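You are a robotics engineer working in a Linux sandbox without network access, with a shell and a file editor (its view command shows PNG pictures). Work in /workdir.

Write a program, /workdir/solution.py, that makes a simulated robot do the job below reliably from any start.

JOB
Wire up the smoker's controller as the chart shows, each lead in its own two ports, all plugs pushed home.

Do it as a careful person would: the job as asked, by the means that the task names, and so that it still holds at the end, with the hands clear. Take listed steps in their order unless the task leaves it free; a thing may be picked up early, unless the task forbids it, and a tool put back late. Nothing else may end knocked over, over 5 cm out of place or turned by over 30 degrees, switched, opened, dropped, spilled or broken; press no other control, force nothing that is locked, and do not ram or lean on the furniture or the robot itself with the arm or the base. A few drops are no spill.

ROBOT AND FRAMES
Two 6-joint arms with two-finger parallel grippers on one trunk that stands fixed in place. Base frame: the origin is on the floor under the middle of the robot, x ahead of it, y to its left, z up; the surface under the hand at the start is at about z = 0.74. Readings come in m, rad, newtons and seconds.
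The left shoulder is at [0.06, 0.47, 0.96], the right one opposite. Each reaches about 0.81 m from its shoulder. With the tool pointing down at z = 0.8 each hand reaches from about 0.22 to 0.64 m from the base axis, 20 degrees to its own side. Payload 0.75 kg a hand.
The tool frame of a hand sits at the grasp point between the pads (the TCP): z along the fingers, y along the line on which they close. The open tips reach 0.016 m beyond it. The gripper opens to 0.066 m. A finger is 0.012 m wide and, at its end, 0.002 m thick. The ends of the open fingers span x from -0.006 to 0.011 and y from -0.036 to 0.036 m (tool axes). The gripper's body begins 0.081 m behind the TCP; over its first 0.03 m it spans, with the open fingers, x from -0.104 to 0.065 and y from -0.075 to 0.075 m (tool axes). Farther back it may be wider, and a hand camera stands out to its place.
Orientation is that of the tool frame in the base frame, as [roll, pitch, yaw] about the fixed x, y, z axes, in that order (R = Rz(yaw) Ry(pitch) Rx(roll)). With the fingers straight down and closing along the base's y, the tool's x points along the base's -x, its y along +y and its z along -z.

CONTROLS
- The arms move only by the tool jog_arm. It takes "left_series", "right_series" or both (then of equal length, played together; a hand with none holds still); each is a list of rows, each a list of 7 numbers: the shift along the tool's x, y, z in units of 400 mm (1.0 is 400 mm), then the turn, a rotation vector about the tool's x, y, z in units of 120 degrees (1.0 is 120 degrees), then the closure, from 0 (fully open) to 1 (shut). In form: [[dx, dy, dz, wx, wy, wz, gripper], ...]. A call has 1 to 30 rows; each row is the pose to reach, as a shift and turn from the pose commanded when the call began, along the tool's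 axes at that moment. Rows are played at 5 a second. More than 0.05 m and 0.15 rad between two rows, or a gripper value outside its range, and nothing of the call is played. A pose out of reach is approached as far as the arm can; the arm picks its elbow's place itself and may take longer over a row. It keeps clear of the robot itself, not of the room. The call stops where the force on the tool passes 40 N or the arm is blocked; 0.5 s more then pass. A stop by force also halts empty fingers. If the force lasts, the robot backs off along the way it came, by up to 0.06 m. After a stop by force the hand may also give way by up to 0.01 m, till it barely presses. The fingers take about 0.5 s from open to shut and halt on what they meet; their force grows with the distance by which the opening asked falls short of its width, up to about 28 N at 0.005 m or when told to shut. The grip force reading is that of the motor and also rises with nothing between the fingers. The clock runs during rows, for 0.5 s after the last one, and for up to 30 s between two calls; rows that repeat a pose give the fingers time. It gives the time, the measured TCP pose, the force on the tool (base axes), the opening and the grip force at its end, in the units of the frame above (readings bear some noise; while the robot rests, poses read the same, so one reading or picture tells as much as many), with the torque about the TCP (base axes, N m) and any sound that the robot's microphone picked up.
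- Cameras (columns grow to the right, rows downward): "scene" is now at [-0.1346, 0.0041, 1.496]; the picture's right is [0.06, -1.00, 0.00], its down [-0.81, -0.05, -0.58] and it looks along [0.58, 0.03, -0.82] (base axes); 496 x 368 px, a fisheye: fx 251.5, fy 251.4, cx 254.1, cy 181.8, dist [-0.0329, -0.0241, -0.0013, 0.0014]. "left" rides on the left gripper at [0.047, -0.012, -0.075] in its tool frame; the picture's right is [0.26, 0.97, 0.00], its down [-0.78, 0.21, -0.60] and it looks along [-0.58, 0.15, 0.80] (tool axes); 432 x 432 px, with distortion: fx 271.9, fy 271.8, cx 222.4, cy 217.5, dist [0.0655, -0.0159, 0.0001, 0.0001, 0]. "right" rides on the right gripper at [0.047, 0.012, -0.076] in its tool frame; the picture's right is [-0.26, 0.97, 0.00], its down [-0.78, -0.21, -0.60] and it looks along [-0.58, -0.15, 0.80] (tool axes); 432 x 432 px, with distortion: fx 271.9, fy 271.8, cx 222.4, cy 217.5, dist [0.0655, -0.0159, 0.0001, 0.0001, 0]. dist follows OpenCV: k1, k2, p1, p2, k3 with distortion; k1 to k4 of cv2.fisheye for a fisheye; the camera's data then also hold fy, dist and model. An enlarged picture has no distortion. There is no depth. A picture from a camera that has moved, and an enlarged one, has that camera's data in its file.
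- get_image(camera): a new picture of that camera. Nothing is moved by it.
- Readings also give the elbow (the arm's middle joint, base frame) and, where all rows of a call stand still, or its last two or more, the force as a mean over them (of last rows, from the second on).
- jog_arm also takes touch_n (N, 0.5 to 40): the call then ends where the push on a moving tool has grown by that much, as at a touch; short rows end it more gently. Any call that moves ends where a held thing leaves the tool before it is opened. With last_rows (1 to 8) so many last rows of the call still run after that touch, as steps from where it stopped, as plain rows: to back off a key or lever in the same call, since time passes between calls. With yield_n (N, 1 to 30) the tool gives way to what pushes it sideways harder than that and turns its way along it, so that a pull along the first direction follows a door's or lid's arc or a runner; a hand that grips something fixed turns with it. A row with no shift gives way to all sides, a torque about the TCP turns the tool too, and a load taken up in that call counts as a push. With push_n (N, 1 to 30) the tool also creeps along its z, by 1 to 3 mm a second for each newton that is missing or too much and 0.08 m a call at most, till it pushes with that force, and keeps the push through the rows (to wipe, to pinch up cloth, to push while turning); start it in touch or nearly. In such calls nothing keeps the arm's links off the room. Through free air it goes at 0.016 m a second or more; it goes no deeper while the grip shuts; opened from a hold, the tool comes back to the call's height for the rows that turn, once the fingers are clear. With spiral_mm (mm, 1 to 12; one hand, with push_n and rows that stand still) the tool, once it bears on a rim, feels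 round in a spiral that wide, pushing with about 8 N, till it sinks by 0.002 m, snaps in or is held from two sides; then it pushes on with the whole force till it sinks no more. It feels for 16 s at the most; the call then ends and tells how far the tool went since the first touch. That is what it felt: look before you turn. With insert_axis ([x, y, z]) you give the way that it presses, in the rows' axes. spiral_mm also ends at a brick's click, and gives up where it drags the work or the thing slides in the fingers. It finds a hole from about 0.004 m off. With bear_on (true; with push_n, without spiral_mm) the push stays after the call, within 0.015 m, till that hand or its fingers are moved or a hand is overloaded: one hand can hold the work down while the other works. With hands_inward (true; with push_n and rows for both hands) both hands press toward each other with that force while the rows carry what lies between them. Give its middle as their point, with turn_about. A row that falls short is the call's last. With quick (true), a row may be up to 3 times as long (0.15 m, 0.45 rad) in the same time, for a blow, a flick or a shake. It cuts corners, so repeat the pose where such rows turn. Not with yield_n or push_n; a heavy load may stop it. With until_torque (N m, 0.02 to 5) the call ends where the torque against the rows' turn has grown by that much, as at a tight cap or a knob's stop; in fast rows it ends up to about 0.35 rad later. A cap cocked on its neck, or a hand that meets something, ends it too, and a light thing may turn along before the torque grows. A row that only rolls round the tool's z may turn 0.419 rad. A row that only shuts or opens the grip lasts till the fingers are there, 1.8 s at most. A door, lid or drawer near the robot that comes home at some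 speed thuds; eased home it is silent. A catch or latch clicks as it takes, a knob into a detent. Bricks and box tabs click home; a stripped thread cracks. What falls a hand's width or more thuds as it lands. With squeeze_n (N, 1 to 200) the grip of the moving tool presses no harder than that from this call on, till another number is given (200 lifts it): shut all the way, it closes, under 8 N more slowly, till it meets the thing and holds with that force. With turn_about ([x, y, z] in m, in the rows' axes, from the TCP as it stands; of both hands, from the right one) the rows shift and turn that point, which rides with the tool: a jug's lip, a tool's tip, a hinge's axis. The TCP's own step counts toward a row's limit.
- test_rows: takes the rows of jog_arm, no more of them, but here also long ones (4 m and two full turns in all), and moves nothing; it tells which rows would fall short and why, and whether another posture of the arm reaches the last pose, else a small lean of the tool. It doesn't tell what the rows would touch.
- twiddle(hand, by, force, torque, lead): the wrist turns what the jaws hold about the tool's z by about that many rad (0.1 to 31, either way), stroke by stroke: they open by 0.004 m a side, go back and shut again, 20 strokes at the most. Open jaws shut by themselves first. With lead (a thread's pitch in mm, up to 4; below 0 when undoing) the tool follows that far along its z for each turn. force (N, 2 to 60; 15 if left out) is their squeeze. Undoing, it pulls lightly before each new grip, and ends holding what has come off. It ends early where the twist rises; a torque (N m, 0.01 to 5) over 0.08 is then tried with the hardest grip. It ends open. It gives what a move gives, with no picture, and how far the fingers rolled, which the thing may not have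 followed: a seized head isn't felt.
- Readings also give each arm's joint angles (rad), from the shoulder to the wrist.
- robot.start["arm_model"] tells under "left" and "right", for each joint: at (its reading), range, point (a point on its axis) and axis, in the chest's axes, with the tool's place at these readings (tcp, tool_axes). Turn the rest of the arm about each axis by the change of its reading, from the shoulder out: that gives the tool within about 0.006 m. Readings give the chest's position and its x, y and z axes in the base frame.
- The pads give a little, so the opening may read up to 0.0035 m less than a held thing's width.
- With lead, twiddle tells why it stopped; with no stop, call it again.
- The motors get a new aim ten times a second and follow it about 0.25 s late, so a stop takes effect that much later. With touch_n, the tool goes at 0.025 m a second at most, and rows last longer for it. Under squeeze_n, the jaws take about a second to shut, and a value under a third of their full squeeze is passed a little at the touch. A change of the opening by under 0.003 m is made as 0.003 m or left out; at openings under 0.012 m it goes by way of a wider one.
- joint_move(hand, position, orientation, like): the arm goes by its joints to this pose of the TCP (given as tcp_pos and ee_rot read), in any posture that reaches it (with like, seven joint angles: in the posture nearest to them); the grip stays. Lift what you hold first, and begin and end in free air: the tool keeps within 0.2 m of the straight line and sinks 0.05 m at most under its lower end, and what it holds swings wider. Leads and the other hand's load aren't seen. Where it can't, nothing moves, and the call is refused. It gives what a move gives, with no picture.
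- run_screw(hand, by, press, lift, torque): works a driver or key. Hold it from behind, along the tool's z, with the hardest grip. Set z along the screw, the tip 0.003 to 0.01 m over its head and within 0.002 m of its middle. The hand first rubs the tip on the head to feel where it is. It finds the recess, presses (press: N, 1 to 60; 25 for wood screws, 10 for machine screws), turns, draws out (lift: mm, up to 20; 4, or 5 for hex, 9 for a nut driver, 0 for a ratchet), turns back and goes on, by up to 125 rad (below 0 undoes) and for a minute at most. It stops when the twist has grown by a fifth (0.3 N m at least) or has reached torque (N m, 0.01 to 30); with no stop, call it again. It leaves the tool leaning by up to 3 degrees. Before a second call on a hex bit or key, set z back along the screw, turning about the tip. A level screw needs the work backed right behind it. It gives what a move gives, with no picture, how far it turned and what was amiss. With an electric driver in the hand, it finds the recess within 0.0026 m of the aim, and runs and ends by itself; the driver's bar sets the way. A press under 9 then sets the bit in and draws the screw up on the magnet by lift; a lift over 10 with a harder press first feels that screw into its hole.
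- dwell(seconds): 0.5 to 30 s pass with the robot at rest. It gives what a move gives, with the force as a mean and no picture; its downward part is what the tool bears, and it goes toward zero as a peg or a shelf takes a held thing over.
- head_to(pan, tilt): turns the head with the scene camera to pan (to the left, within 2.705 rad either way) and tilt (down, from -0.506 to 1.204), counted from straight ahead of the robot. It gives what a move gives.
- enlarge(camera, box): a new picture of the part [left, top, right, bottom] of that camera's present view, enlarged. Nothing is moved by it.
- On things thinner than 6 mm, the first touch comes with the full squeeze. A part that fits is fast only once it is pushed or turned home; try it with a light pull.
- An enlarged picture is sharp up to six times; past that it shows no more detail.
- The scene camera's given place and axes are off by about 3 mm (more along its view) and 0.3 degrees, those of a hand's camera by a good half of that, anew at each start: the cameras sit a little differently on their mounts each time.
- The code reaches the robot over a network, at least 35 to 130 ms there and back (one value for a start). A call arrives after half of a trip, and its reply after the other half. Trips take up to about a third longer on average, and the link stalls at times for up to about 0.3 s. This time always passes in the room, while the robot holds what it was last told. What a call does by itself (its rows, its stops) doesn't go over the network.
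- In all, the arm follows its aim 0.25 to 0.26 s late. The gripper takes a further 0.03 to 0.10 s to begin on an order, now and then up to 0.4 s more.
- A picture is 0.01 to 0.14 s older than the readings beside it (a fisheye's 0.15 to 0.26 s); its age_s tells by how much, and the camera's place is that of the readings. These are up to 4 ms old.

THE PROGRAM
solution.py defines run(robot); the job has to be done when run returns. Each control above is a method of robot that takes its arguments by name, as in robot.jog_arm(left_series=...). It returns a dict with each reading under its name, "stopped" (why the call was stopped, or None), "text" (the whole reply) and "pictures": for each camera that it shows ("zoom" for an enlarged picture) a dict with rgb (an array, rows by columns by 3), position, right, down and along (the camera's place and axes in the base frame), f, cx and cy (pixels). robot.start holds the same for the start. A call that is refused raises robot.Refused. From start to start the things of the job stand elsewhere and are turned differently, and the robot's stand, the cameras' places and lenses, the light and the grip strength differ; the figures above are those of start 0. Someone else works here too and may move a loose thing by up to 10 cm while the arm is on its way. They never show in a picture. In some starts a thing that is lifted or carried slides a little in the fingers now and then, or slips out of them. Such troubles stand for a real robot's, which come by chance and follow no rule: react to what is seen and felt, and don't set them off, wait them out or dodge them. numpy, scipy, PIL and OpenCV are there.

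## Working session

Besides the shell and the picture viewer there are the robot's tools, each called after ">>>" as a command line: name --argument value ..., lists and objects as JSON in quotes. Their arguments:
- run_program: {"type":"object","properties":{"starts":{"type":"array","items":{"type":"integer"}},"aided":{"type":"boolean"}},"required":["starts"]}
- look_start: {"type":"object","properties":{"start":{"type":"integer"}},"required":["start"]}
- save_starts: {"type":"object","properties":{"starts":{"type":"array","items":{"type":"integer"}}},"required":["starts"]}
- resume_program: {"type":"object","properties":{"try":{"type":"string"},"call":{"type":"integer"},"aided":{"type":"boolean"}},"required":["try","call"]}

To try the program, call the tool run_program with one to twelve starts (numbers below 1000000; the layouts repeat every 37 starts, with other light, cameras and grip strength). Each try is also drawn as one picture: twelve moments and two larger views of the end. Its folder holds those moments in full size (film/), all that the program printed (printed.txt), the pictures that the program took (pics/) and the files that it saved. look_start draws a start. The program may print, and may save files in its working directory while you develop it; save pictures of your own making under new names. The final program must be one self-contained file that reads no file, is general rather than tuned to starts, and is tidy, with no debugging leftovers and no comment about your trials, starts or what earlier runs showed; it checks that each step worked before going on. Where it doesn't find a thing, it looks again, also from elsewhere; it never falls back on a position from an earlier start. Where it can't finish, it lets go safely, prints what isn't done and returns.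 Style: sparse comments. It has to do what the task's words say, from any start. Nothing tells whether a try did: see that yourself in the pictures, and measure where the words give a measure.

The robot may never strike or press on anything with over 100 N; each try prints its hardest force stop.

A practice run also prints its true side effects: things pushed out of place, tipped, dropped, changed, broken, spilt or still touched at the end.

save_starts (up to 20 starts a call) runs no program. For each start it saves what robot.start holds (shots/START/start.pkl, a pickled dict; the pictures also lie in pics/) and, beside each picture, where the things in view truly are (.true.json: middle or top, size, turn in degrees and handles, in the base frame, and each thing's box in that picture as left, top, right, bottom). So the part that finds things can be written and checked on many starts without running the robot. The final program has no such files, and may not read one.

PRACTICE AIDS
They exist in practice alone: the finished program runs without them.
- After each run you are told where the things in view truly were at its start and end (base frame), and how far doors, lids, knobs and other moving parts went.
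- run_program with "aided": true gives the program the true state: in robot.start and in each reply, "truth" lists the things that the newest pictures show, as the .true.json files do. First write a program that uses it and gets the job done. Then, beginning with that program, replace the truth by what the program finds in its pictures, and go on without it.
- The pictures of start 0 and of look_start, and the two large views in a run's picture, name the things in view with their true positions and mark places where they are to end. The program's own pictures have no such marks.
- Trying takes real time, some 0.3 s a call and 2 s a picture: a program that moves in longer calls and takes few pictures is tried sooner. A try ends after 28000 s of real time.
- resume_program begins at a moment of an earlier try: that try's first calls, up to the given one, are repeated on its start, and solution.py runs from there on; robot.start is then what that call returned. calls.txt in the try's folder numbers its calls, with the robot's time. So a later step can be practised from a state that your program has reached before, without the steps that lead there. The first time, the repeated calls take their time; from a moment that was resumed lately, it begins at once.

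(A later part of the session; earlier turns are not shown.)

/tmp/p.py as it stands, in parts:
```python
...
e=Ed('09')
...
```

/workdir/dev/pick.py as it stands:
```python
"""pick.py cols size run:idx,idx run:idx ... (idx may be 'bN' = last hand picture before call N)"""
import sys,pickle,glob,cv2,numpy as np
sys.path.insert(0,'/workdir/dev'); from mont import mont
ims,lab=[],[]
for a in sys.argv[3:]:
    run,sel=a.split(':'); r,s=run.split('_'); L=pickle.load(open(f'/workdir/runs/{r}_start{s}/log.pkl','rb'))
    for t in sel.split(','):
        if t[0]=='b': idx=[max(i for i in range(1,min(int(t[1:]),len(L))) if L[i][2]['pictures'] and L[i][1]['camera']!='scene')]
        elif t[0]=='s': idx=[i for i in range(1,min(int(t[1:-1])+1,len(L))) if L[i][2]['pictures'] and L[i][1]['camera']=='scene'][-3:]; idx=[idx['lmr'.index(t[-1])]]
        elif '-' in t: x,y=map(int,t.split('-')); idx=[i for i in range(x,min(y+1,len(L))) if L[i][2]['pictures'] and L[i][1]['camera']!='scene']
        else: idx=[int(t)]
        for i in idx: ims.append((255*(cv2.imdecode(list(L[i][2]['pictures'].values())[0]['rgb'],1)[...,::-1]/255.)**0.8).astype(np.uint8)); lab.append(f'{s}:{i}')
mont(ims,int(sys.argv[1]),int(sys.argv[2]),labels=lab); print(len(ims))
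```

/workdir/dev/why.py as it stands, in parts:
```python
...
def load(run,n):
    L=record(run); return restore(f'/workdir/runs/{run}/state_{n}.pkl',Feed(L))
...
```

View /workdir/runs/030_start50/film.png

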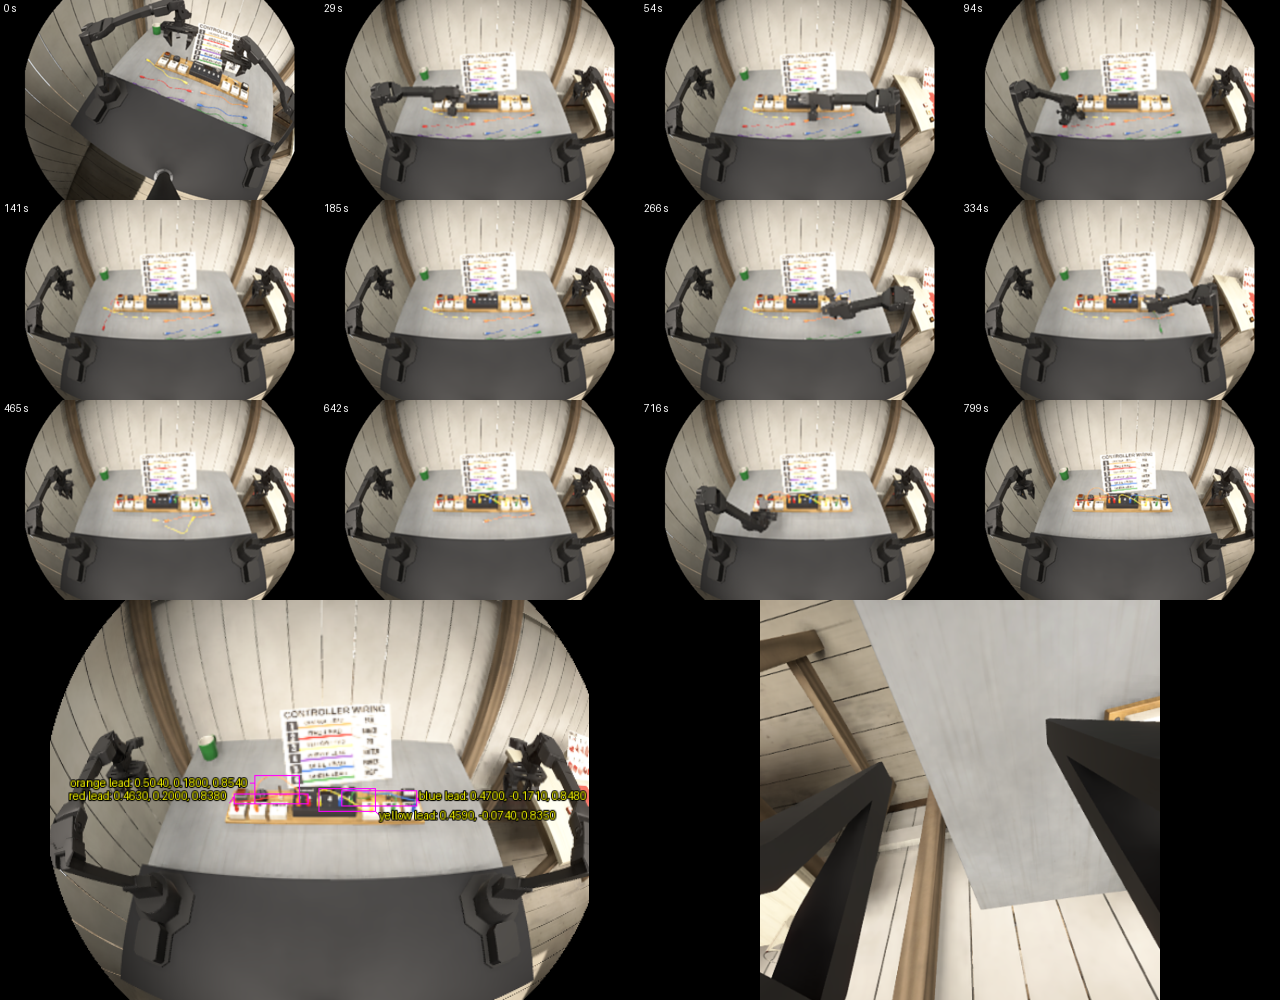

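```bash
cd /workdir; grep "^survey\|MOVE\|lay\|Try" runs/030_start50/printed.txt | head -7 | cut -c1-330; echo; grep "^survey\|MOVE\|lay\|Try" runs/030_start60/printed.txt | head -30 | sed 's/red[0-9]:.*pur/pur/' | cut -c1-200; echo; grep -A200 "MOVE 534" runs/030_start56/printed.txt | grep -v "^options$\|^survey$\|sight\|^$" | head -60 | cut -c1-200; grep -i "thud" runs/030_start*/calls.txt | head; python3 - <<'E'
import pickle,glob
for f in sorted(glob.glob('/workdir/runs/030_*/log.pkl')):
    L=pickle.load(open(f,'rb'))
    print(f[-14:-8],[(i,e[2].get('heard')) for i,e in enumerate(L) if e[2].get('heard') and 'snap' not in str(e[2].get('heard'))])
E
python3 dev/pick.py 4 330 030_50:s63l,s63m,s100l,s100m 030_60:s63l,s63m,s242l,s242m,s277l,s277m,s313l,s313m 030_56:s534m,s534r,s558m,s558r
```

```text
survey red0:0.290/0.399/96/0.95,0.323/0.066/-84/0.95 ora0:0.390/-0.350/-84/0.88,0.348/-0.023/96/0.81 yel0:0.446/0.438/78/0.91 gre0:0.249/-0.368/-84/0.95,0.218/-0.035/90/0.87 blu0:0.254/-0.026/96/0.95,0.303/-0.358/-84/0.94 pur0:0.238/0.082/-84/0.95,0.219/0.416/90/0.75
MOVE 63 left red [0.2896 0.399 ] port 0 [ 40.  0. 20. -40.] 1 
 lay 45 30 0 0.17 36 11
survey red1:0.276/0.403/180/0.95 ora0:0.391/-0.351/-84/0.88,0.348/-0.020/96/0.88 yel1:0.446/0.438/78/0.91 gre0:0.249/-0.368/-84/0.95,0.218/-0.035/90/0.87 blu0:0.254/-0.026/96/0.95,0.303/-0.358/-84/0.94
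MOVE 100 left red [0.2756 0.403 ] port 7 [32. 0. 0. 0.] 1 
survey ora1:0.390/-0.350/-84/0.90,0.348/-0.023/96/0.81 yel0:0.446/0.438/78/0.91 gre0:0.249/-0.368/-84/0.95,0.218/-0.035/90/0.87 blu0:0.254/-0.026/96/0.95,0.303/-0.358/-84/0.94
MOVE 134 right blue [ 0.3026 -0.358 ] port 5 [ 40.  0. -10. 50.] 1 

survey pur0:0.258/0.072/-84/0.95,0.238/0.405/90/0.94
MOVE 63 right green [ 0.2849 -0.003 ] port 4 [ 40. 15. -40. 20.] 1 
 lay None 30 -20 0.17 32 12
survey pur0:0.258/0.072/-84/0.95,0.238/0.405/90/0.94
MOVE 100 right green [ 0.2839 -0.414 ] port 11 [ 32. -15.  0.  0.] 1 
survey pur0:0.258/0.072/-84/0.95,0.238/0.405/90/0.94
MOVE 136 right blue [ 0.3549 -0.09 ] port 5 [ 40. -15. -20. 40.] 1 
 lay None 30 0 0.17 23 13
survey pur0:0.258/0.072/-84/0.95,0.238/0.405/90/0.94
MOVE 172 right blue [ 0.3289 -0.571 ] port 10 [40. 0. 0. 0.] 1 
survey pur0:0.258/0.072/-84/0.95,0.238/0.405/90/0.94
MOVE 206 left yellow [0.3849 0.317 ] port 8 [ 32.  0. -30. 30.] 1 
 lay None 30 0 0.17 25 15
survey pur0:0.258/0.072/-84/0.95,0.238/0.405/90/0.94
MOVE 242 right yellow [ 0.3099 -0.202 ] port 3 [32. 30. 0. 0.] 1 
survey pur0:0.258/0.072/-84/0.95,0.238/0.405/90/0.94
MOVE 277 left red [0.3129 0.368 ] port 0 [ 40.  0. 10. -50.] 1 
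 lay 45 30 0 0.17 38 12
survey red0:0.291/0.378/168/0.94 ora0:0.472/-0.469/-78/0.92,0.412/-0.139/102/0.90
MOVE 313 left red [0.2909 0.378 ] port 7 [32. 0. 0. 0.] 1 
survey ora0:0.472/-0.469/-78/0.92,0.412/-0.139/102/0.90
MOVE 349 right orange [ 0.4719 -0.469 ] port None [0. 0. 0. 0.] 1 
survey ora1:0.279/0.268/108/0.94,0.357/-0.052/-96/0.94
MOVE 374 left orange [0.2789 0.268 ] port 1 [ 40.  0. 40. -20.] 1 
 lay None 30 20 0.17 28 12
survey ora3:0.338/0.147/-78/0.94
MOVE 410 left orange [0.3379 0.147 ] port 6 [40. 0. 0. 0.] 1 
survey
survey
survey

MOVE 534 right orange [ 0.4568 -0.028 ] port None [0. 0. 0. 0.] 1 ROLL
 down [ 0.  0. -15.] 0.023 [-0.1727 0.1645 -1.3325] [-11.4 -13.3  5.2]
 in hand 1 0.6687 [ 3.8 -0.4 11.3] [-0.6312 1.7001] 0.0135
 set down 0.4702 [ 0.3752 -0.05  0.7475] [ 0.011 -0.9999 -0.  ]
MARK 552 t 815
inspect 0:0.76/2.0 2:0.71/-0.1 11:0.83/0.0 10:0.78/-0.9 7:0.70/-0.2 8:0.86/-0.4 9:0.79/-0.4 4:0.81/-0.1 5:0.64/0.9 3:0.81/-0.4
MOVE 558 left red [0.5052 0.2707] port 0 [40. 0. 0. 0.] 1 UNPLUG
 stands 0.8 [-0.4 -0.  3.5]
 stands 0.7688 [-0.4 -0.3 3.4]
 stands 0.7812 [-0.8 -0.4 3.5]
 pull 8 [ 6.9 -3.8 19.1] [-0.8 -0.3 -5.6] 0.0135 pop
 in hand 1 0.7125 [ 3.4 -0.3 10.6] [ 0.5 38.2] 0.0135
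 in hand 1 0.75 [ 3.4 -0.3 10.6] [ 0.6 38.3] 0.0135
 ring 0.965 [ 0.5172 0.6845 -0.4404]
 ring 0.9386 [-0.185  0.6629 -0.0465]
 in hand 1 0.6 [ 3.4 -0.3 10.6] [ 0.3 38.2] 0.0135
 dab [0. 0.] [ 0.5036 -0.2506 -0.3403]
  push 7 [-0.5 -0.1 6.7] [-0.3 0. 12.7] 
  push 11 [-0.5 0.  3.8] [ 3.8 -0.7 18.9] 
  push 15 [-1.1084 0.2167 -0.1297] [ 4.8 0.6 19.8] snap
 stands 0.7562 [-0.4537 -0.1169 0.1383]
 seated True [-0.4537 -0.1169 0.1383] [ 0.0046 0.0169 -0.9998]
MARK 588 t 856
inspect 2:0.70/-0.1 0:0.79/-0.6 11:0.81/0.0 10:0.79/-1.0 7:0.70/-0.2 8:0.86/-0.4 9:0.78/-0.4 4:0.82/-0.1 5:0.62/0.9 3:0.81/-0.4
survey pur0:0.532/0.126/48/0.67
MOVE 622 right orange [ 0.5135 -0.7233] port None [0. 0. 0. 0.] 1 
 rake 0. [0.9434 1.2147 1.2979] [-10.4  5.6  6.1]
 raked [-69.6  1.8  1.5] [10.8 -7. -6.4]
MARK 632 t 933
inspect 2:0.71/-0.1 0:0.79/-0.6 11:0.82/-0.0 10:0.77/-1.0 7:0.69/-0.1 8:0.86/-0.3 9:0.80/-0.7 4:0.81/-0.0 5:0.64/0.9 3:0.81/-0.4
survey red0:0.525/0.297/42/0.71
survey pur0:0.521/0.145/66/0.58
MOVE 666 right orange [ 0.2171 -0.1565] port None [0. 0. 0. 0.] 1 
 rake 0. [-1.2046 -0.6046 -0.4807] [2.9 1.9 4.9]
Trying again: the right arm stopped in row 8 (right hand): the force on the tool passed its limit at 40 N (the readings are from after the stop); the commanded pose is now the measured one.
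MARK 676 t 1016
inspect 2:0.71/-0.1 0:0.79/-0.5 11:0.82/0.0 10:0.74/-0.5 7:0.70/-0.1 8:0.86/-0.3 9:0.78/-0.2 4:0.81/-0.1 5:0.62/0.9 3:0.80/-0.4
survey red0:0.530/0.297/42/0.72
MOVE 710 left orange [0.2162 0.0153] port None [0. 0. 0. 0.] 1 
 rake 0. [-0.5887 -0.7828 -0.7836] [ 1.6 -0.3 3.3]
Trying again: the left arm stopped in row 8 (left hand): the force on the tool passed its limit at 40 N (the readings are from after the stop); the commanded pose is now the measured one.
MARK 720 t 1099
inspect 2:0.70/-0.1 0:0.79/-0.6 11:0.82/-0.0 10:0.71/-0.4 7:0.69/-0.2 8:0.87/-0.4 9:0.77/-0.3 4:0.81/-0.1 5:0.64/0.9 3:0.80/-0.4
survey red0:0.524/0.297/42/0.64
MOVE 754 right orange [ 0.5164 -0.6889] port None [0. 0. 0. 0.] 1 
 rake 0. [-0.2394 1.0896 0.74 ] [-14.3  5.5 11. ]
 raked [-68.9  1.3  1. ] [10.4 -7.1 -7.7]
MARK 764 t 1175
inspect 2:0.70/-0.0 0:0.79/-0.5 11:0.82/0.0 10:0.77/-1.0 7:0.69/-0.2 8:0.86/-0.3 9:0.79/-0.5 4:0.82/-0.1 5:0.63/0.9 3:0.81/-0.4
survey red0:0.524/0.295/42/0.65
MOVE 798 right orange [ 0.5125 -0.7233] port None [0. 0. 0. 0.] 1 
 rake 0. [0.452 1.0015 0.589 ] [-10.  6.6  5.1]
 raked [-68.5  0.1  0.4] [10.4 -7.5 -8.3]
MARK 808 t 1250
inspect 2:0.70/-0.1 0:0.79/-0.6 11:0.82/-0.1 10:0.80/-0.9 7:0.69/-0.2 8:0.86/-0.4 9:0.77/-0.1 4:0.81/-0.0 5:0.64/0.9 3:0.81/-0.4
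survey red0:0.524/0.296/42/0.62
tart49 []
tart50 [(80, 'thud, thud')]
tart51 []
tart52 [(349, 'pop')]
tart53 []
tart54 []
tart55 [(281, 'pop')]
tart56 [(552, 'thud, thud, thud'), (568, 'pop')]
tart57 []
tart58 []
tart59 []
tart60 [(291, 'thud, thud')]
16
```

View /workdir/pics/m.png

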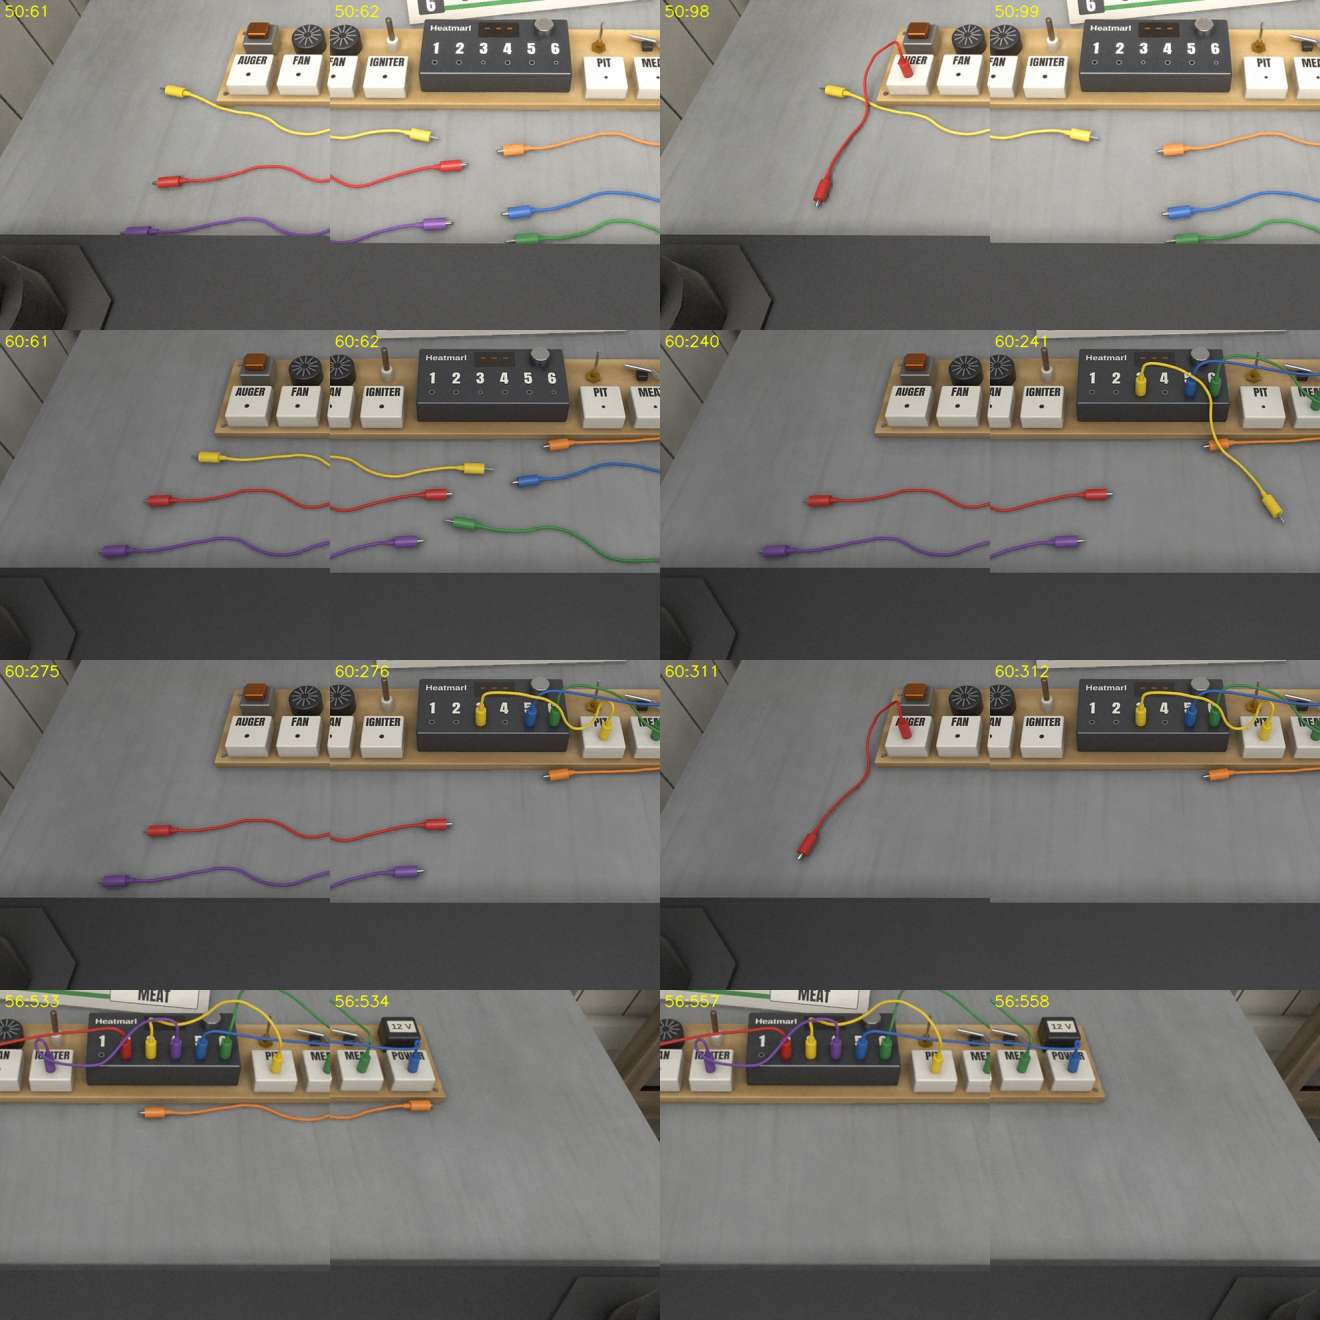

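```bash
cd /workdir; ls; wc -l src/*.py; ls runs | tail -30
```

```text
__pycache__
dev
pics
runs
shots
solution.py
src
src_021
src_022
src_025
src_029
start0
  154 src/01_geom.py
   94 src/02_view.py
   85 src/03_board.py
  122 src/04_locate.py
  174 src/05_plugs.py
   62 src/06_chart.py
  197 src/07_arm.py
  361 src/08_plan.py
  676 src/09_job.py
 1925 total
023_start85
024_start85
025_start12
025_start13
025_start14
025_start15
025_start16
025_start17
025_start18
025_start19
025_start20
025_start21
025_start22
025_start23
026_start19
027_start20
028_start20
029_start19
030_start49
030_start50
030_start51
030_start52
030_start53
030_start54
030_start55
030_start56
030_start57
030_start58
030_start59
030_start60
```

```bash
cd /workdir; cat src/08_plan.py
```

```text
# Keeping clear of things

PINCH = np.array([0.002, 0.0, 0.0105])  # where the plug's axis passes between the pads, in tool axes
CART = np.array([[-1, -1, 0], [0.185, 1, 0.84]])
ARCHES = np.array([[[-0.04, -0.33, 0], [0.1, 0.33, 0.92]], [[-0.2, -0.45, 0], [0.1, 0.45, 0.82]]])
FOLDED = np.array([0, -0.2, 1.8, 0, 0, 0])
FIXED = np.array([[[x0, y0, 0], [x1, y1, top]] for x0, x1, y0, y1, top in BOXES + [
    UNIT, BASE, (0.045, 0.11, 0.125, 0.345, 0.83), (0.045, 0.11, -0.345, -0.125, 0.83),
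    (0.052, 0.095, -0.095, -0.05, 0.825), (0.14, 1, -0.5, 0.5, 1.1)]])


def block_points(x0, x1, y0, y1, z0, z1):
    ticks = [np.linspace(a, b, int((b - a) / 0.014) + 2) for a, b in ((x0, x1), (y0, y1), (z0, z1))]
    pts = np.stack(np.meshgrid(*ticks), -1).reshape(-1, 3)
    return pts[((pts == pts.min(0)) | (pts == pts.max(0))).any(1)]


def finger_points(width):
    tips, roots = finger_corners(width).reshape(2, 2, 4, 3).transpose(1, 0, 2, 3)
    tips, roots = (np.concatenate([a, (a[:, :2] + a[:, 2:]) / 2], 1) for a in (tips, roots))
    return np.concatenate([(tips + (roots - tips) * t).reshape(-1, 3) for t in np.linspace(0, 1.3, 13) ** 1.3 / 1.4])


def palm_points(hand):
    y = -0.012 * SIDE[hand]
    return np.vstack([block_points(-0.025, 0.025, -0.075, 0.075, -0.11, -0.081),
                      block_points(0.034, 0.062, y - 0.016, y + 0.016, -0.11, -0.076),
                      block_points(-0.087, -0.05, -0.022, 0.022, -0.11, -0.081),
                      block_points(-0.104, -0.09, -0.022, 0.022, -0.12, -0.1),
                      block_points(-0.03, 0.03, -0.032, 0.032, -0.22, -0.12)])


PALM = {hand: palm_points(hand) for hand in SIDE}


def gap(pts, blocks):
    blocks = np.reshape(blocks, (-1, 1, 2, 3))
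    out = np.maximum(blocks[:, :, 0] - pts, pts - blocks[:, :, 1])
    return (norm(np.maximum(out, 0), axis=2) + np.minimum(out.max(2), 0)).min()


def gap_to_rod(pts, a, b):
    t = np.clip((pts - a) @ (b - a) / ((b - a) @ (b - a)), 0, 1)
    return norm(pts - a - t[:, None] * (b - a), axis=1).min()


def ramp(value, fine, bad):
    return max(0.0, (value - fine) / (bad - fine)) ** 2


def stations(path):
    return [path[0]] + [a + (b - a) * t for a, b in zip(path, path[1:])
                        for t in np.linspace(0, 1, int(np.abs(b - a).max() / 0.08) + 2)[1:]]


def leaning(azimuth, tilt, camera_up):
    """A tool that points down and, by the tilt, toward the azimuth."""
    z = heading(azimuth) * np.sin(tilt) - UP * np.cos(tilt)
    x = heading(azimuth) * np.cos(tilt) + UP * np.sin(tilt)
    return frame(z, x if camera_up else -x, np.zeros(3))


def placed(T, point, at):
    """The same turn of the tool, with one of its points at a given place."""
    return pose(T[:3, :3], at - T[:3, :3] @ point)


def grip_pose(plug, tilt, yaw=0.0, flip=1, roll=0.0):
    """The fingers lean over the cable and point toward the pin; flipped, the other way round; rolled, from one side."""
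    axis = flip * rz(yaw) @ plug.axis
    down = rotm(axis * roll) @ unit(axis * axis[2] - UP)
    pinch = PINCH + UP * abs(roll) * (0.007 + 0.018 * abs(tilt))  # the lower finger has to stay above the table
    return placed(frame(axis * np.sin(tilt) + down * np.cos(tilt), axis, np.zeros(3)), pinch, plug.centre - plug.axis * 0.002)


def lifted(T, height):
    """A pose higher up, in the plane between the fingers."""
    return shifted(T, height * unit(UP - T[:3, 1] * T[2, 1]))


def rake_pose(tip, way, turn):
    """Shut fingers with their tip on the table, leaning the way they are to be drawn."""
    T = frame(-UP - way * 0.36, rz(turn) @ way, np.zeros(3))
    return placed(T, [0.002, 0, 0.016], [*tip[:2], TABLE + 0.0012])


def gripped(colour, tilt, flip=1):
    axis = flip * np.array([np.cos(tilt), 0, np.sin(tilt)])
    return Plug(colour, PINCH + axis * 0.002, axis)


def upright(held, azimuth, face):
    """The tool pose that stands the held plug, pin down, with its face at a given place."""
    R = frame(-UP, heading(azimuth), np.zeros(3)) @ inv(frame(held.axis, UP, np.zeros(3)))
    return placed(R, held.face, face)


def dangling(held, azimuth, swing, toward, lean, at):
    """The tool pose that holds a plug aloft, leaning from upright so that its lead hangs to one side."""
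    turn = pose(rotm(np.cross(UP, toward) * lean) @ rz(swing), np.zeros(3))
    return placed(turn @ upright(held, azimuth, np.zeros(3)), held.centre, at)


class Room:
    def __init__(self, board):
        self.board, self.seated = board, {}

    def clearance(self, hand, T, width):
        """The gaps of the hand's body and of its fingers to the fixed things and seated plugs."""
        gaps = []
        for pts in (apply(T, PALM[hand]), apply(T, finger_points(width))):
            local = self.board.local(pts)
            plugs = [gap_to_rod(local, PORTS[i], PORTS[i] + UP * (BODY - 0.003)) - RADIUS for i in self.seated]
            gaps.append(min(gap(local, FIXED), gap(pts, CART), *plugs))
        return min(gaps[0], apply(T, PALM[hand])[:, 2].min() - TABLE), gaps[1]

    def margins(self, arm, q, width):
        T = arm.tool(q)
        return np.array([min(self.clearance(arm.hand, T, width)), T[2, 3] - TABLE - 0.016])

    def passable(self, arm, path, width, least):
        ends = np.minimum(self.margins(arm, path[0], width), self.margins(arm, path[-1], width))
        least = np.minimum(least, ends - 0.2 * np.abs(ends) - 0.0003)
        return all((self.margins(arm, q, width) >= least).all() for q in stations(path)[1:])

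    def exposure(self, arm, path):
        """How far the hand goes within or close by the space where plugged leads arch."""
        poses = [arm.tool(q) for q in stations(path)]
        hand = np.vstack([PALM[arm.hand], finger_points(arm.width)])[::3]
        near = [sum(min(ramp(gap(self.board.local(apply(T, hand)), block), 0.06, 0), 1) for block in ARCHES) for T in poses]
        return np.convolve(near, [0.5, 0.5], 'valid') @ norm(np.diff([T[:3, 3] for T in poses], axis=0), axis=1)

    def travel(self, arm, goal, least=0.02):
        """Move by the joints, folding the arm on the way as far as keeps it off things and leads."""
        def folded(q, share):
            return q + (FOLDED - q) * (FOLDED != 0) * share

        def cost(path):
            return np.abs(np.diff(path, axis=0)).max(1).sum() + (30 * self.exposure(arm, path) if self.seated else 0)

        paths = [[arm.q, folded(arm.q, a), folded(goal, b), goal] for a, b in product((0, 0.3, 0.6, 1), repeat=2)]
        for path in sorted(paths, key=cost):
            if self.passable(arm, path, arm.width, least):
                return arm.follow([q for before, q in zip(path, path[1:]) if (q != before).any()])
        raise Trouble(f'the {arm.hand} arm finds no free way')


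# Choosing what to do next

TILTS = rad([40, 32, 24])
YAWS = rad([0, 15, -15, 30, -30, 45, -45])
ROLLS = rad([0, 15, -15])
AZIMUTHS = rad(np.arange(-60, 61, 10))
LAYS = np.pi + rad(np.arange(-70, 71, 10))
SWINGS, LEANS = rad([0, 20, -20, 40, -40]), rad([30, 20, 45])
SPRING = 0.213  # how far from its port a lead lets its free plug lie
ALOFT = TABLE + 0.32  # held this high, a lead's other plug just leaves the table
RELEASE, RAKE = 0.024, 0.07
NEVER = 50.0

Grip = namedtuple('Grip', 'cost arm plug tilt yaw flip opening roll', defaults=[0.0])
Move = namedtuple('Move', 'cost grip port azimuth lay')


def cheapest(options):
    return min((option for option in options if option and option.cost < NEVER), key=lambda option: option.cost, default=None)


def price(option):
    return option.cost if option else NEVER


def side_leans(tilt):
    return ROLLS if abs(tilt) < rad(22) else ROLLS[:1]


def strain(arm, T):
    q = arm.solve(T, 0.07)
    if q is None or q[2] < 0.6:
        return NEVER
    return ramp(q[2], 1.0, 0.65) + ramp(q[4], 0.42, 0.22) + ramp(np.minimum(q - Q_LOW, Q_HIGH - q).min(), 0.3, 0.1)


class Planner:
    """Weighs the ways to take a plug and to seat it, for the room as it is now."""

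    def __init__(self, job):
        self.job, self.room, self.arms, self.ports = job, job.room, list(job.arms.values()), job.board.ports
        self.known = {}

    def crowding(self, arm, T, width, spare=0.0):
        body, fingers = self.room.clearance(arm.hand, T, width)
        if body - spare < 0.004 or fingers < 0.0002:
            return NEVER
        return ramp(body - spare, 0.02, 0.008) + ramp(fingers, 0.006, 0.002)

    def clutter(self, plug, yaw, opening, reach):
        """How much the other leads lie in the way of the fingertips."""
        pts = np.vstack([pts for colour, pts in self.job.strands.items() if colour != plug.colour] + [np.ones(3) * 9])
        ahead, aside = ((pts - plug.centre) @ rz(bearing(plug.axis) + yaw))[:, :2].T
        off = np.hypot(np.maximum(np.abs(ahead + 0.003) - 0.009, 0), np.maximum(np.abs(aside) - opening / 2 - 0.003, 0))
        return ramp(off.min(), reach, 0)

    def grip(self, arm, plug, tilt, flip=1, foreseen=False, spare=0.004, rolls=ROLLS[:1]):
        best = Grip(NEVER, arm, plug, tilt, 0.0, flip, 0.0)
        for roll, yaw in product(rolls, YAWS[:5] if foreseen else YAWS):
            T = grip_pose(plug, tilt, yaw, flip, roll)
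            base = (yaw / rad(24)) ** 2 + 6 * abs(roll) + self.job.setbacks(arm, plug, tilt, yaw)
            if base < best.cost:
                base += strain(arm, T) + strain(arm, lifted(T, 0.08))
            if base < best.cost and np.abs(arm.solve(T) - arm.solve(lifted(T, 0.08))).max() > 1:
                continue
            for room, risk in ((0.0095, 0), (0.004, 0.6))[bool(roll):1 if foreseen else 2]:
                opening = 2 * (RADIUS / np.cos(yaw) + 0.005 * abs(np.tan(yaw)) + room)
                if base + risk < best.cost:
                    clutter = 2 * self.clutter(plug, yaw, opening, 0.03) if foreseen else 3 * self.clutter(plug, yaw, opening, 0.007)
                    cost = base + risk + clutter + self.crowding(arm, T, opening, spare)
                    best = min(best, Grip(cost, arm, plug, tilt, yaw, flip, opening, roll), key=price)
        return best

    def stance(self, arm, held, port, azimuth):
        T = upright(held, azimuth, self.ports[port])
        cost = strain(arm, T) + strain(arm, shifted(T, [-0.03, 0, 0.05])) + 0.5 * azimuth ** 2
        return cost + self.crowding(arm, T, RELEASE) if cost < NEVER else NEVER

    def stances(self, arm, tilt, port):
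        key = arm.hand, tilt, port
            costs = [self.stance(arm, gripped(None, tilt), port, azimuth) for azimuth in AZIMUTHS]
            self.known[key] = np.array(costs) + ramp(tilt, rad(40), rad(24))

    def second(self, plug, port, foreseen=False):
        """The best way to bring the free plug of a lead that has one end in."""
        moves = []
        for arm, tilt in product(self.arms, TILTS):
            costs = self.stances(arm, tilt, port)
            if costs.min() < price(cheapest(moves)):
                grip = self.grip(arm, plug, tilt, 1, foreseen)
                moves.append(Move(grip.cost + costs.min(), grip, port, AZIMUTHS[costs.argmin()], None))
        return cheapest(moves)

    def laid_out(self, colour, port, lay, reach=SPRING):
        return Plug(colour, (self.ports[port] + heading(lay) * reach) * [1, 1, 0] + UP * LYING, heading(lay))

    def outlook(self, colour, port, other):
        """The cost of the second end, for each direction in which the free plug may be laid."""
        if (colour, port) not in self.known:
            costs = [min(price(self.second(self.laid_out(colour, port, lay), other, True)), 14) for lay in LAYS]
            costs = np.convolve(np.pad(costs, 1, constant_values=14), [0.25, 0.5, 0.25], 'valid')
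            self.known[colour, port] = costs + [ramp(abs(lay - np.pi), rad(40), rad(60)) for lay in LAYS]
        return self.known[colour, port]

    def can_lay(self, arm, tilt, port, azimuth, lay):
        key = arm.hand, tilt, port, azimuth, lay
            at = (self.ports[port] + heading(lay) * 0.175) * [1, 1, 0] + UP * ALOFT
            poses = (dangling(gripped(None, tilt), azimuth, swing, heading(lay), lean, at) for swing, lean in product(SWINGS, LEANS))
            self.known[key] = any(arm.solve(T) is not None for T in poses)

    def first(self, grip):
        """The best port for this grip, and the way to lay the lead's other end."""
        colour, moves = grip.plug.colour, []
        apart = np.abs(wrap(LAYS[None, :] - AZIMUTHS[:, None] - np.pi))
        draped = np.where(apart < rad(25), NEVER, np.clip((rad(60) - apart) / rad(22), 0, None) ** 2)
        for port, other in (self.job.wiring[colour], self.job.wiring[colour][::-1]):
            stances = self.stances(grip.arm, grip.tilt, port)
            if grip.cost + stances.min() < NEVER:
                costs = stances[:, None] + draped + self.outlook(colour, port, other) + self.job.refusals(grip.arm, port)
                for i, j in zip(*np.unravel_index(np.argsort(costs, axis=None), costs.shape)):
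                    if costs[i, j] >= NEVER or self.can_lay(grip.arm, grip.tilt, port, AZIMUTHS[i], LAYS[j]):
                        moves.append(Move(grip.cost + costs[i, j], grip, port, AZIMUTHS[i], LAYS[j]))
                        break
        return cheapest(moves)

    def fresh(self, arm, colour):
        """The cost of a lead that lies well for this arm."""
        return price(cheapest(self.first(Grip(0, arm, gripped(colour, tilt), tilt, 0, 1, 0)) for tilt in TILTS))

    def good_places(self, colour):
        """Ways for a plug of this lead to lie, each with the cost of what is left to do from there."""
        if colour not in self.known:
            places, front, ports = [], self.ports[0, 0], self.job.open_ports(colour)
            if len(ports) == 1:
                port = sum(self.job.wiring[colour]) - ports[0]
                tried = [plug for plug in self.job.shifts if plug.colour == colour]
                for lay, cost in zip(LAYS, self.outlook(colour, port, ports[0])):
                    plug = self.laid_out(colour, port, lay, SPRING + 0.012 + 0.008 * min(len(tried), 2))
                    places.append((cost + sum(plug.axis @ other.axis > 0.96 for other in tried), plug))
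            for taker in self.arms if len(ports) == 2 else ():
                cost = self.fresh(taker, colour)
                for x, y, turn in product((0.1, 0.13, 0.16), np.arange(-0.3, 0.31, 0.05), rad([78, 90, 102, -78, -90, -102])):
                    plug = Plug(colour, [front - x, y, LYING], heading(turn))
                    tail = plug.centre - plug.axis * 0.33
                    if cost < NEVER and abs(tail[0] - front + 0.135) < 0.045 and abs(tail[1]) < 0.45:
                        places.append((cost + strain(taker, grip_pose(plug, TILTS[0])) + 3 * self.clutter(plug, 0, 0.034, 0.025), plug))
            self.known[colour] = sorted(places, key=lambda place: place[0])
        return self.known[colour]

    def resting_place(self, arm, held, flip):
        """Where this arm should lay the held plug; gives the cost and the tool's pose."""
        best = NEVER, None
        for cost, plug in self.good_places(held.colour):
            T = placed(grip_pose(plug, np.arcsin(flip * held.axis[2]), 0, flip), held.centre, plug.centre)
            if cost < best[0]:
                cost += strain(arm, T) + strain(arm, shifted(T, UP * 0.05))
            if cost < best[0]:
                best = min(best, (cost + self.crowding(arm, T, 0.03, 0.004), T), key=lambda place: place[0])
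        return best

    def shift(self, plug):
        """The best way to lay a plug anew, with whatever grip it allows."""
        moves = []
        for arm, tilt, flip in product(self.arms, rad([20, 0, 40, -20, -35]), (1, -1)):
            grip = self.grip(arm, plug, tilt, flip, rolls=side_leans(tilt))
            extra = 3 + ramp(tilt, 0, rad(-35)) + 0.3 * (flip < 0)
            if grip.cost + extra < price(cheapest(moves)):
                cost = self.resting_place(arm, gripped(plug.colour, tilt, flip), flip)[0]
                moves.append(Move(grip.cost + extra + cost, grip, None, None, None))
        return cheapest(moves)

    def next_step(self, plugs, ports):
        """The best move with one of these plugs of a lead, whose open ports are given."""
        if len(ports) == 1:
            moves = [self.second(plug, ports[0]) for plug in plugs]
        else:
            moves = [self.first(self.grip(arm, plug, tilt)) for arm, plug, tilt in product(self.arms, plugs, TILTS)]
        if price(cheapest(moves)) > 3.3:
            moves += [self.shift(plug) for plug in plugs]
        return cheapest(moves)

    def rake(self):
        """The best way to draw a lead that offers no grip into the open, with shut fingers set behind its cable."""
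        moves, middle = [], self.ports[0, 0] - 0.14
        for colour, pts in self.job.strands.items():
            for point in pts[::12] if self.job.open_ports(colour) else ():
                way = heading(0) * np.sign(middle - point[0])
                tip = point - way * 0.012
                if not 0.06 < abs(middle - point[0]) < 0.14 or norm(pts - tip, axis=1).min() < 0.008:
                    continue
                base = sum(10 + 3 * (norm(tip - other) < 0.03) for other in self.job.raked) + 3 * norm(point - pts.mean(0))
                for arm, turn in product(self.arms, rad([0, 90, 180, 270])):
                    T = rake_pose(tip, way, turn)
                    cost = base + sum(strain(arm, shifted(T, d)) for d in (0, way * RAKE, -T[:3, 2] * 0.08))
                    if cost < price(cheapest(moves)):
                        cost += self.crowding(arm, T, 0, 0.004) + min(self.crowding(arm, shifted(T, -way * 0.006), 0), 3)
                        moves.append(Move(cost, Grip(cost, arm, Plug(colour, tip, way), 0.0, turn, 1, 0.0), None, None, None))
        return cheapest(moves)

    def retake(self, port, anew):
        """The best way to take a seated plug, to push it in again or to lay its lead anew."""
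        colour, moves = self.room.seated.pop(port), []
        for arm, tilt in product(self.arms, TILTS):
            plug = Plug(colour, self.ports[port] + UP * BODY / 2, -UP)
            costs = self.stances(arm, tilt, port) + [self.job.setbacks(arm, plug, tilt, azimuth) for azimuth in AZIMUTHS]
            grip = Grip(costs.min(), arm, plug, tilt, AZIMUTHS[costs.argmin()], 1, RELEASE)
            moves.append(self.first(grip) if anew else Move(grip.cost, grip, port, grip.yaw, None))
        self.room.seated[port] = colour
        return cheapest(moves)
```

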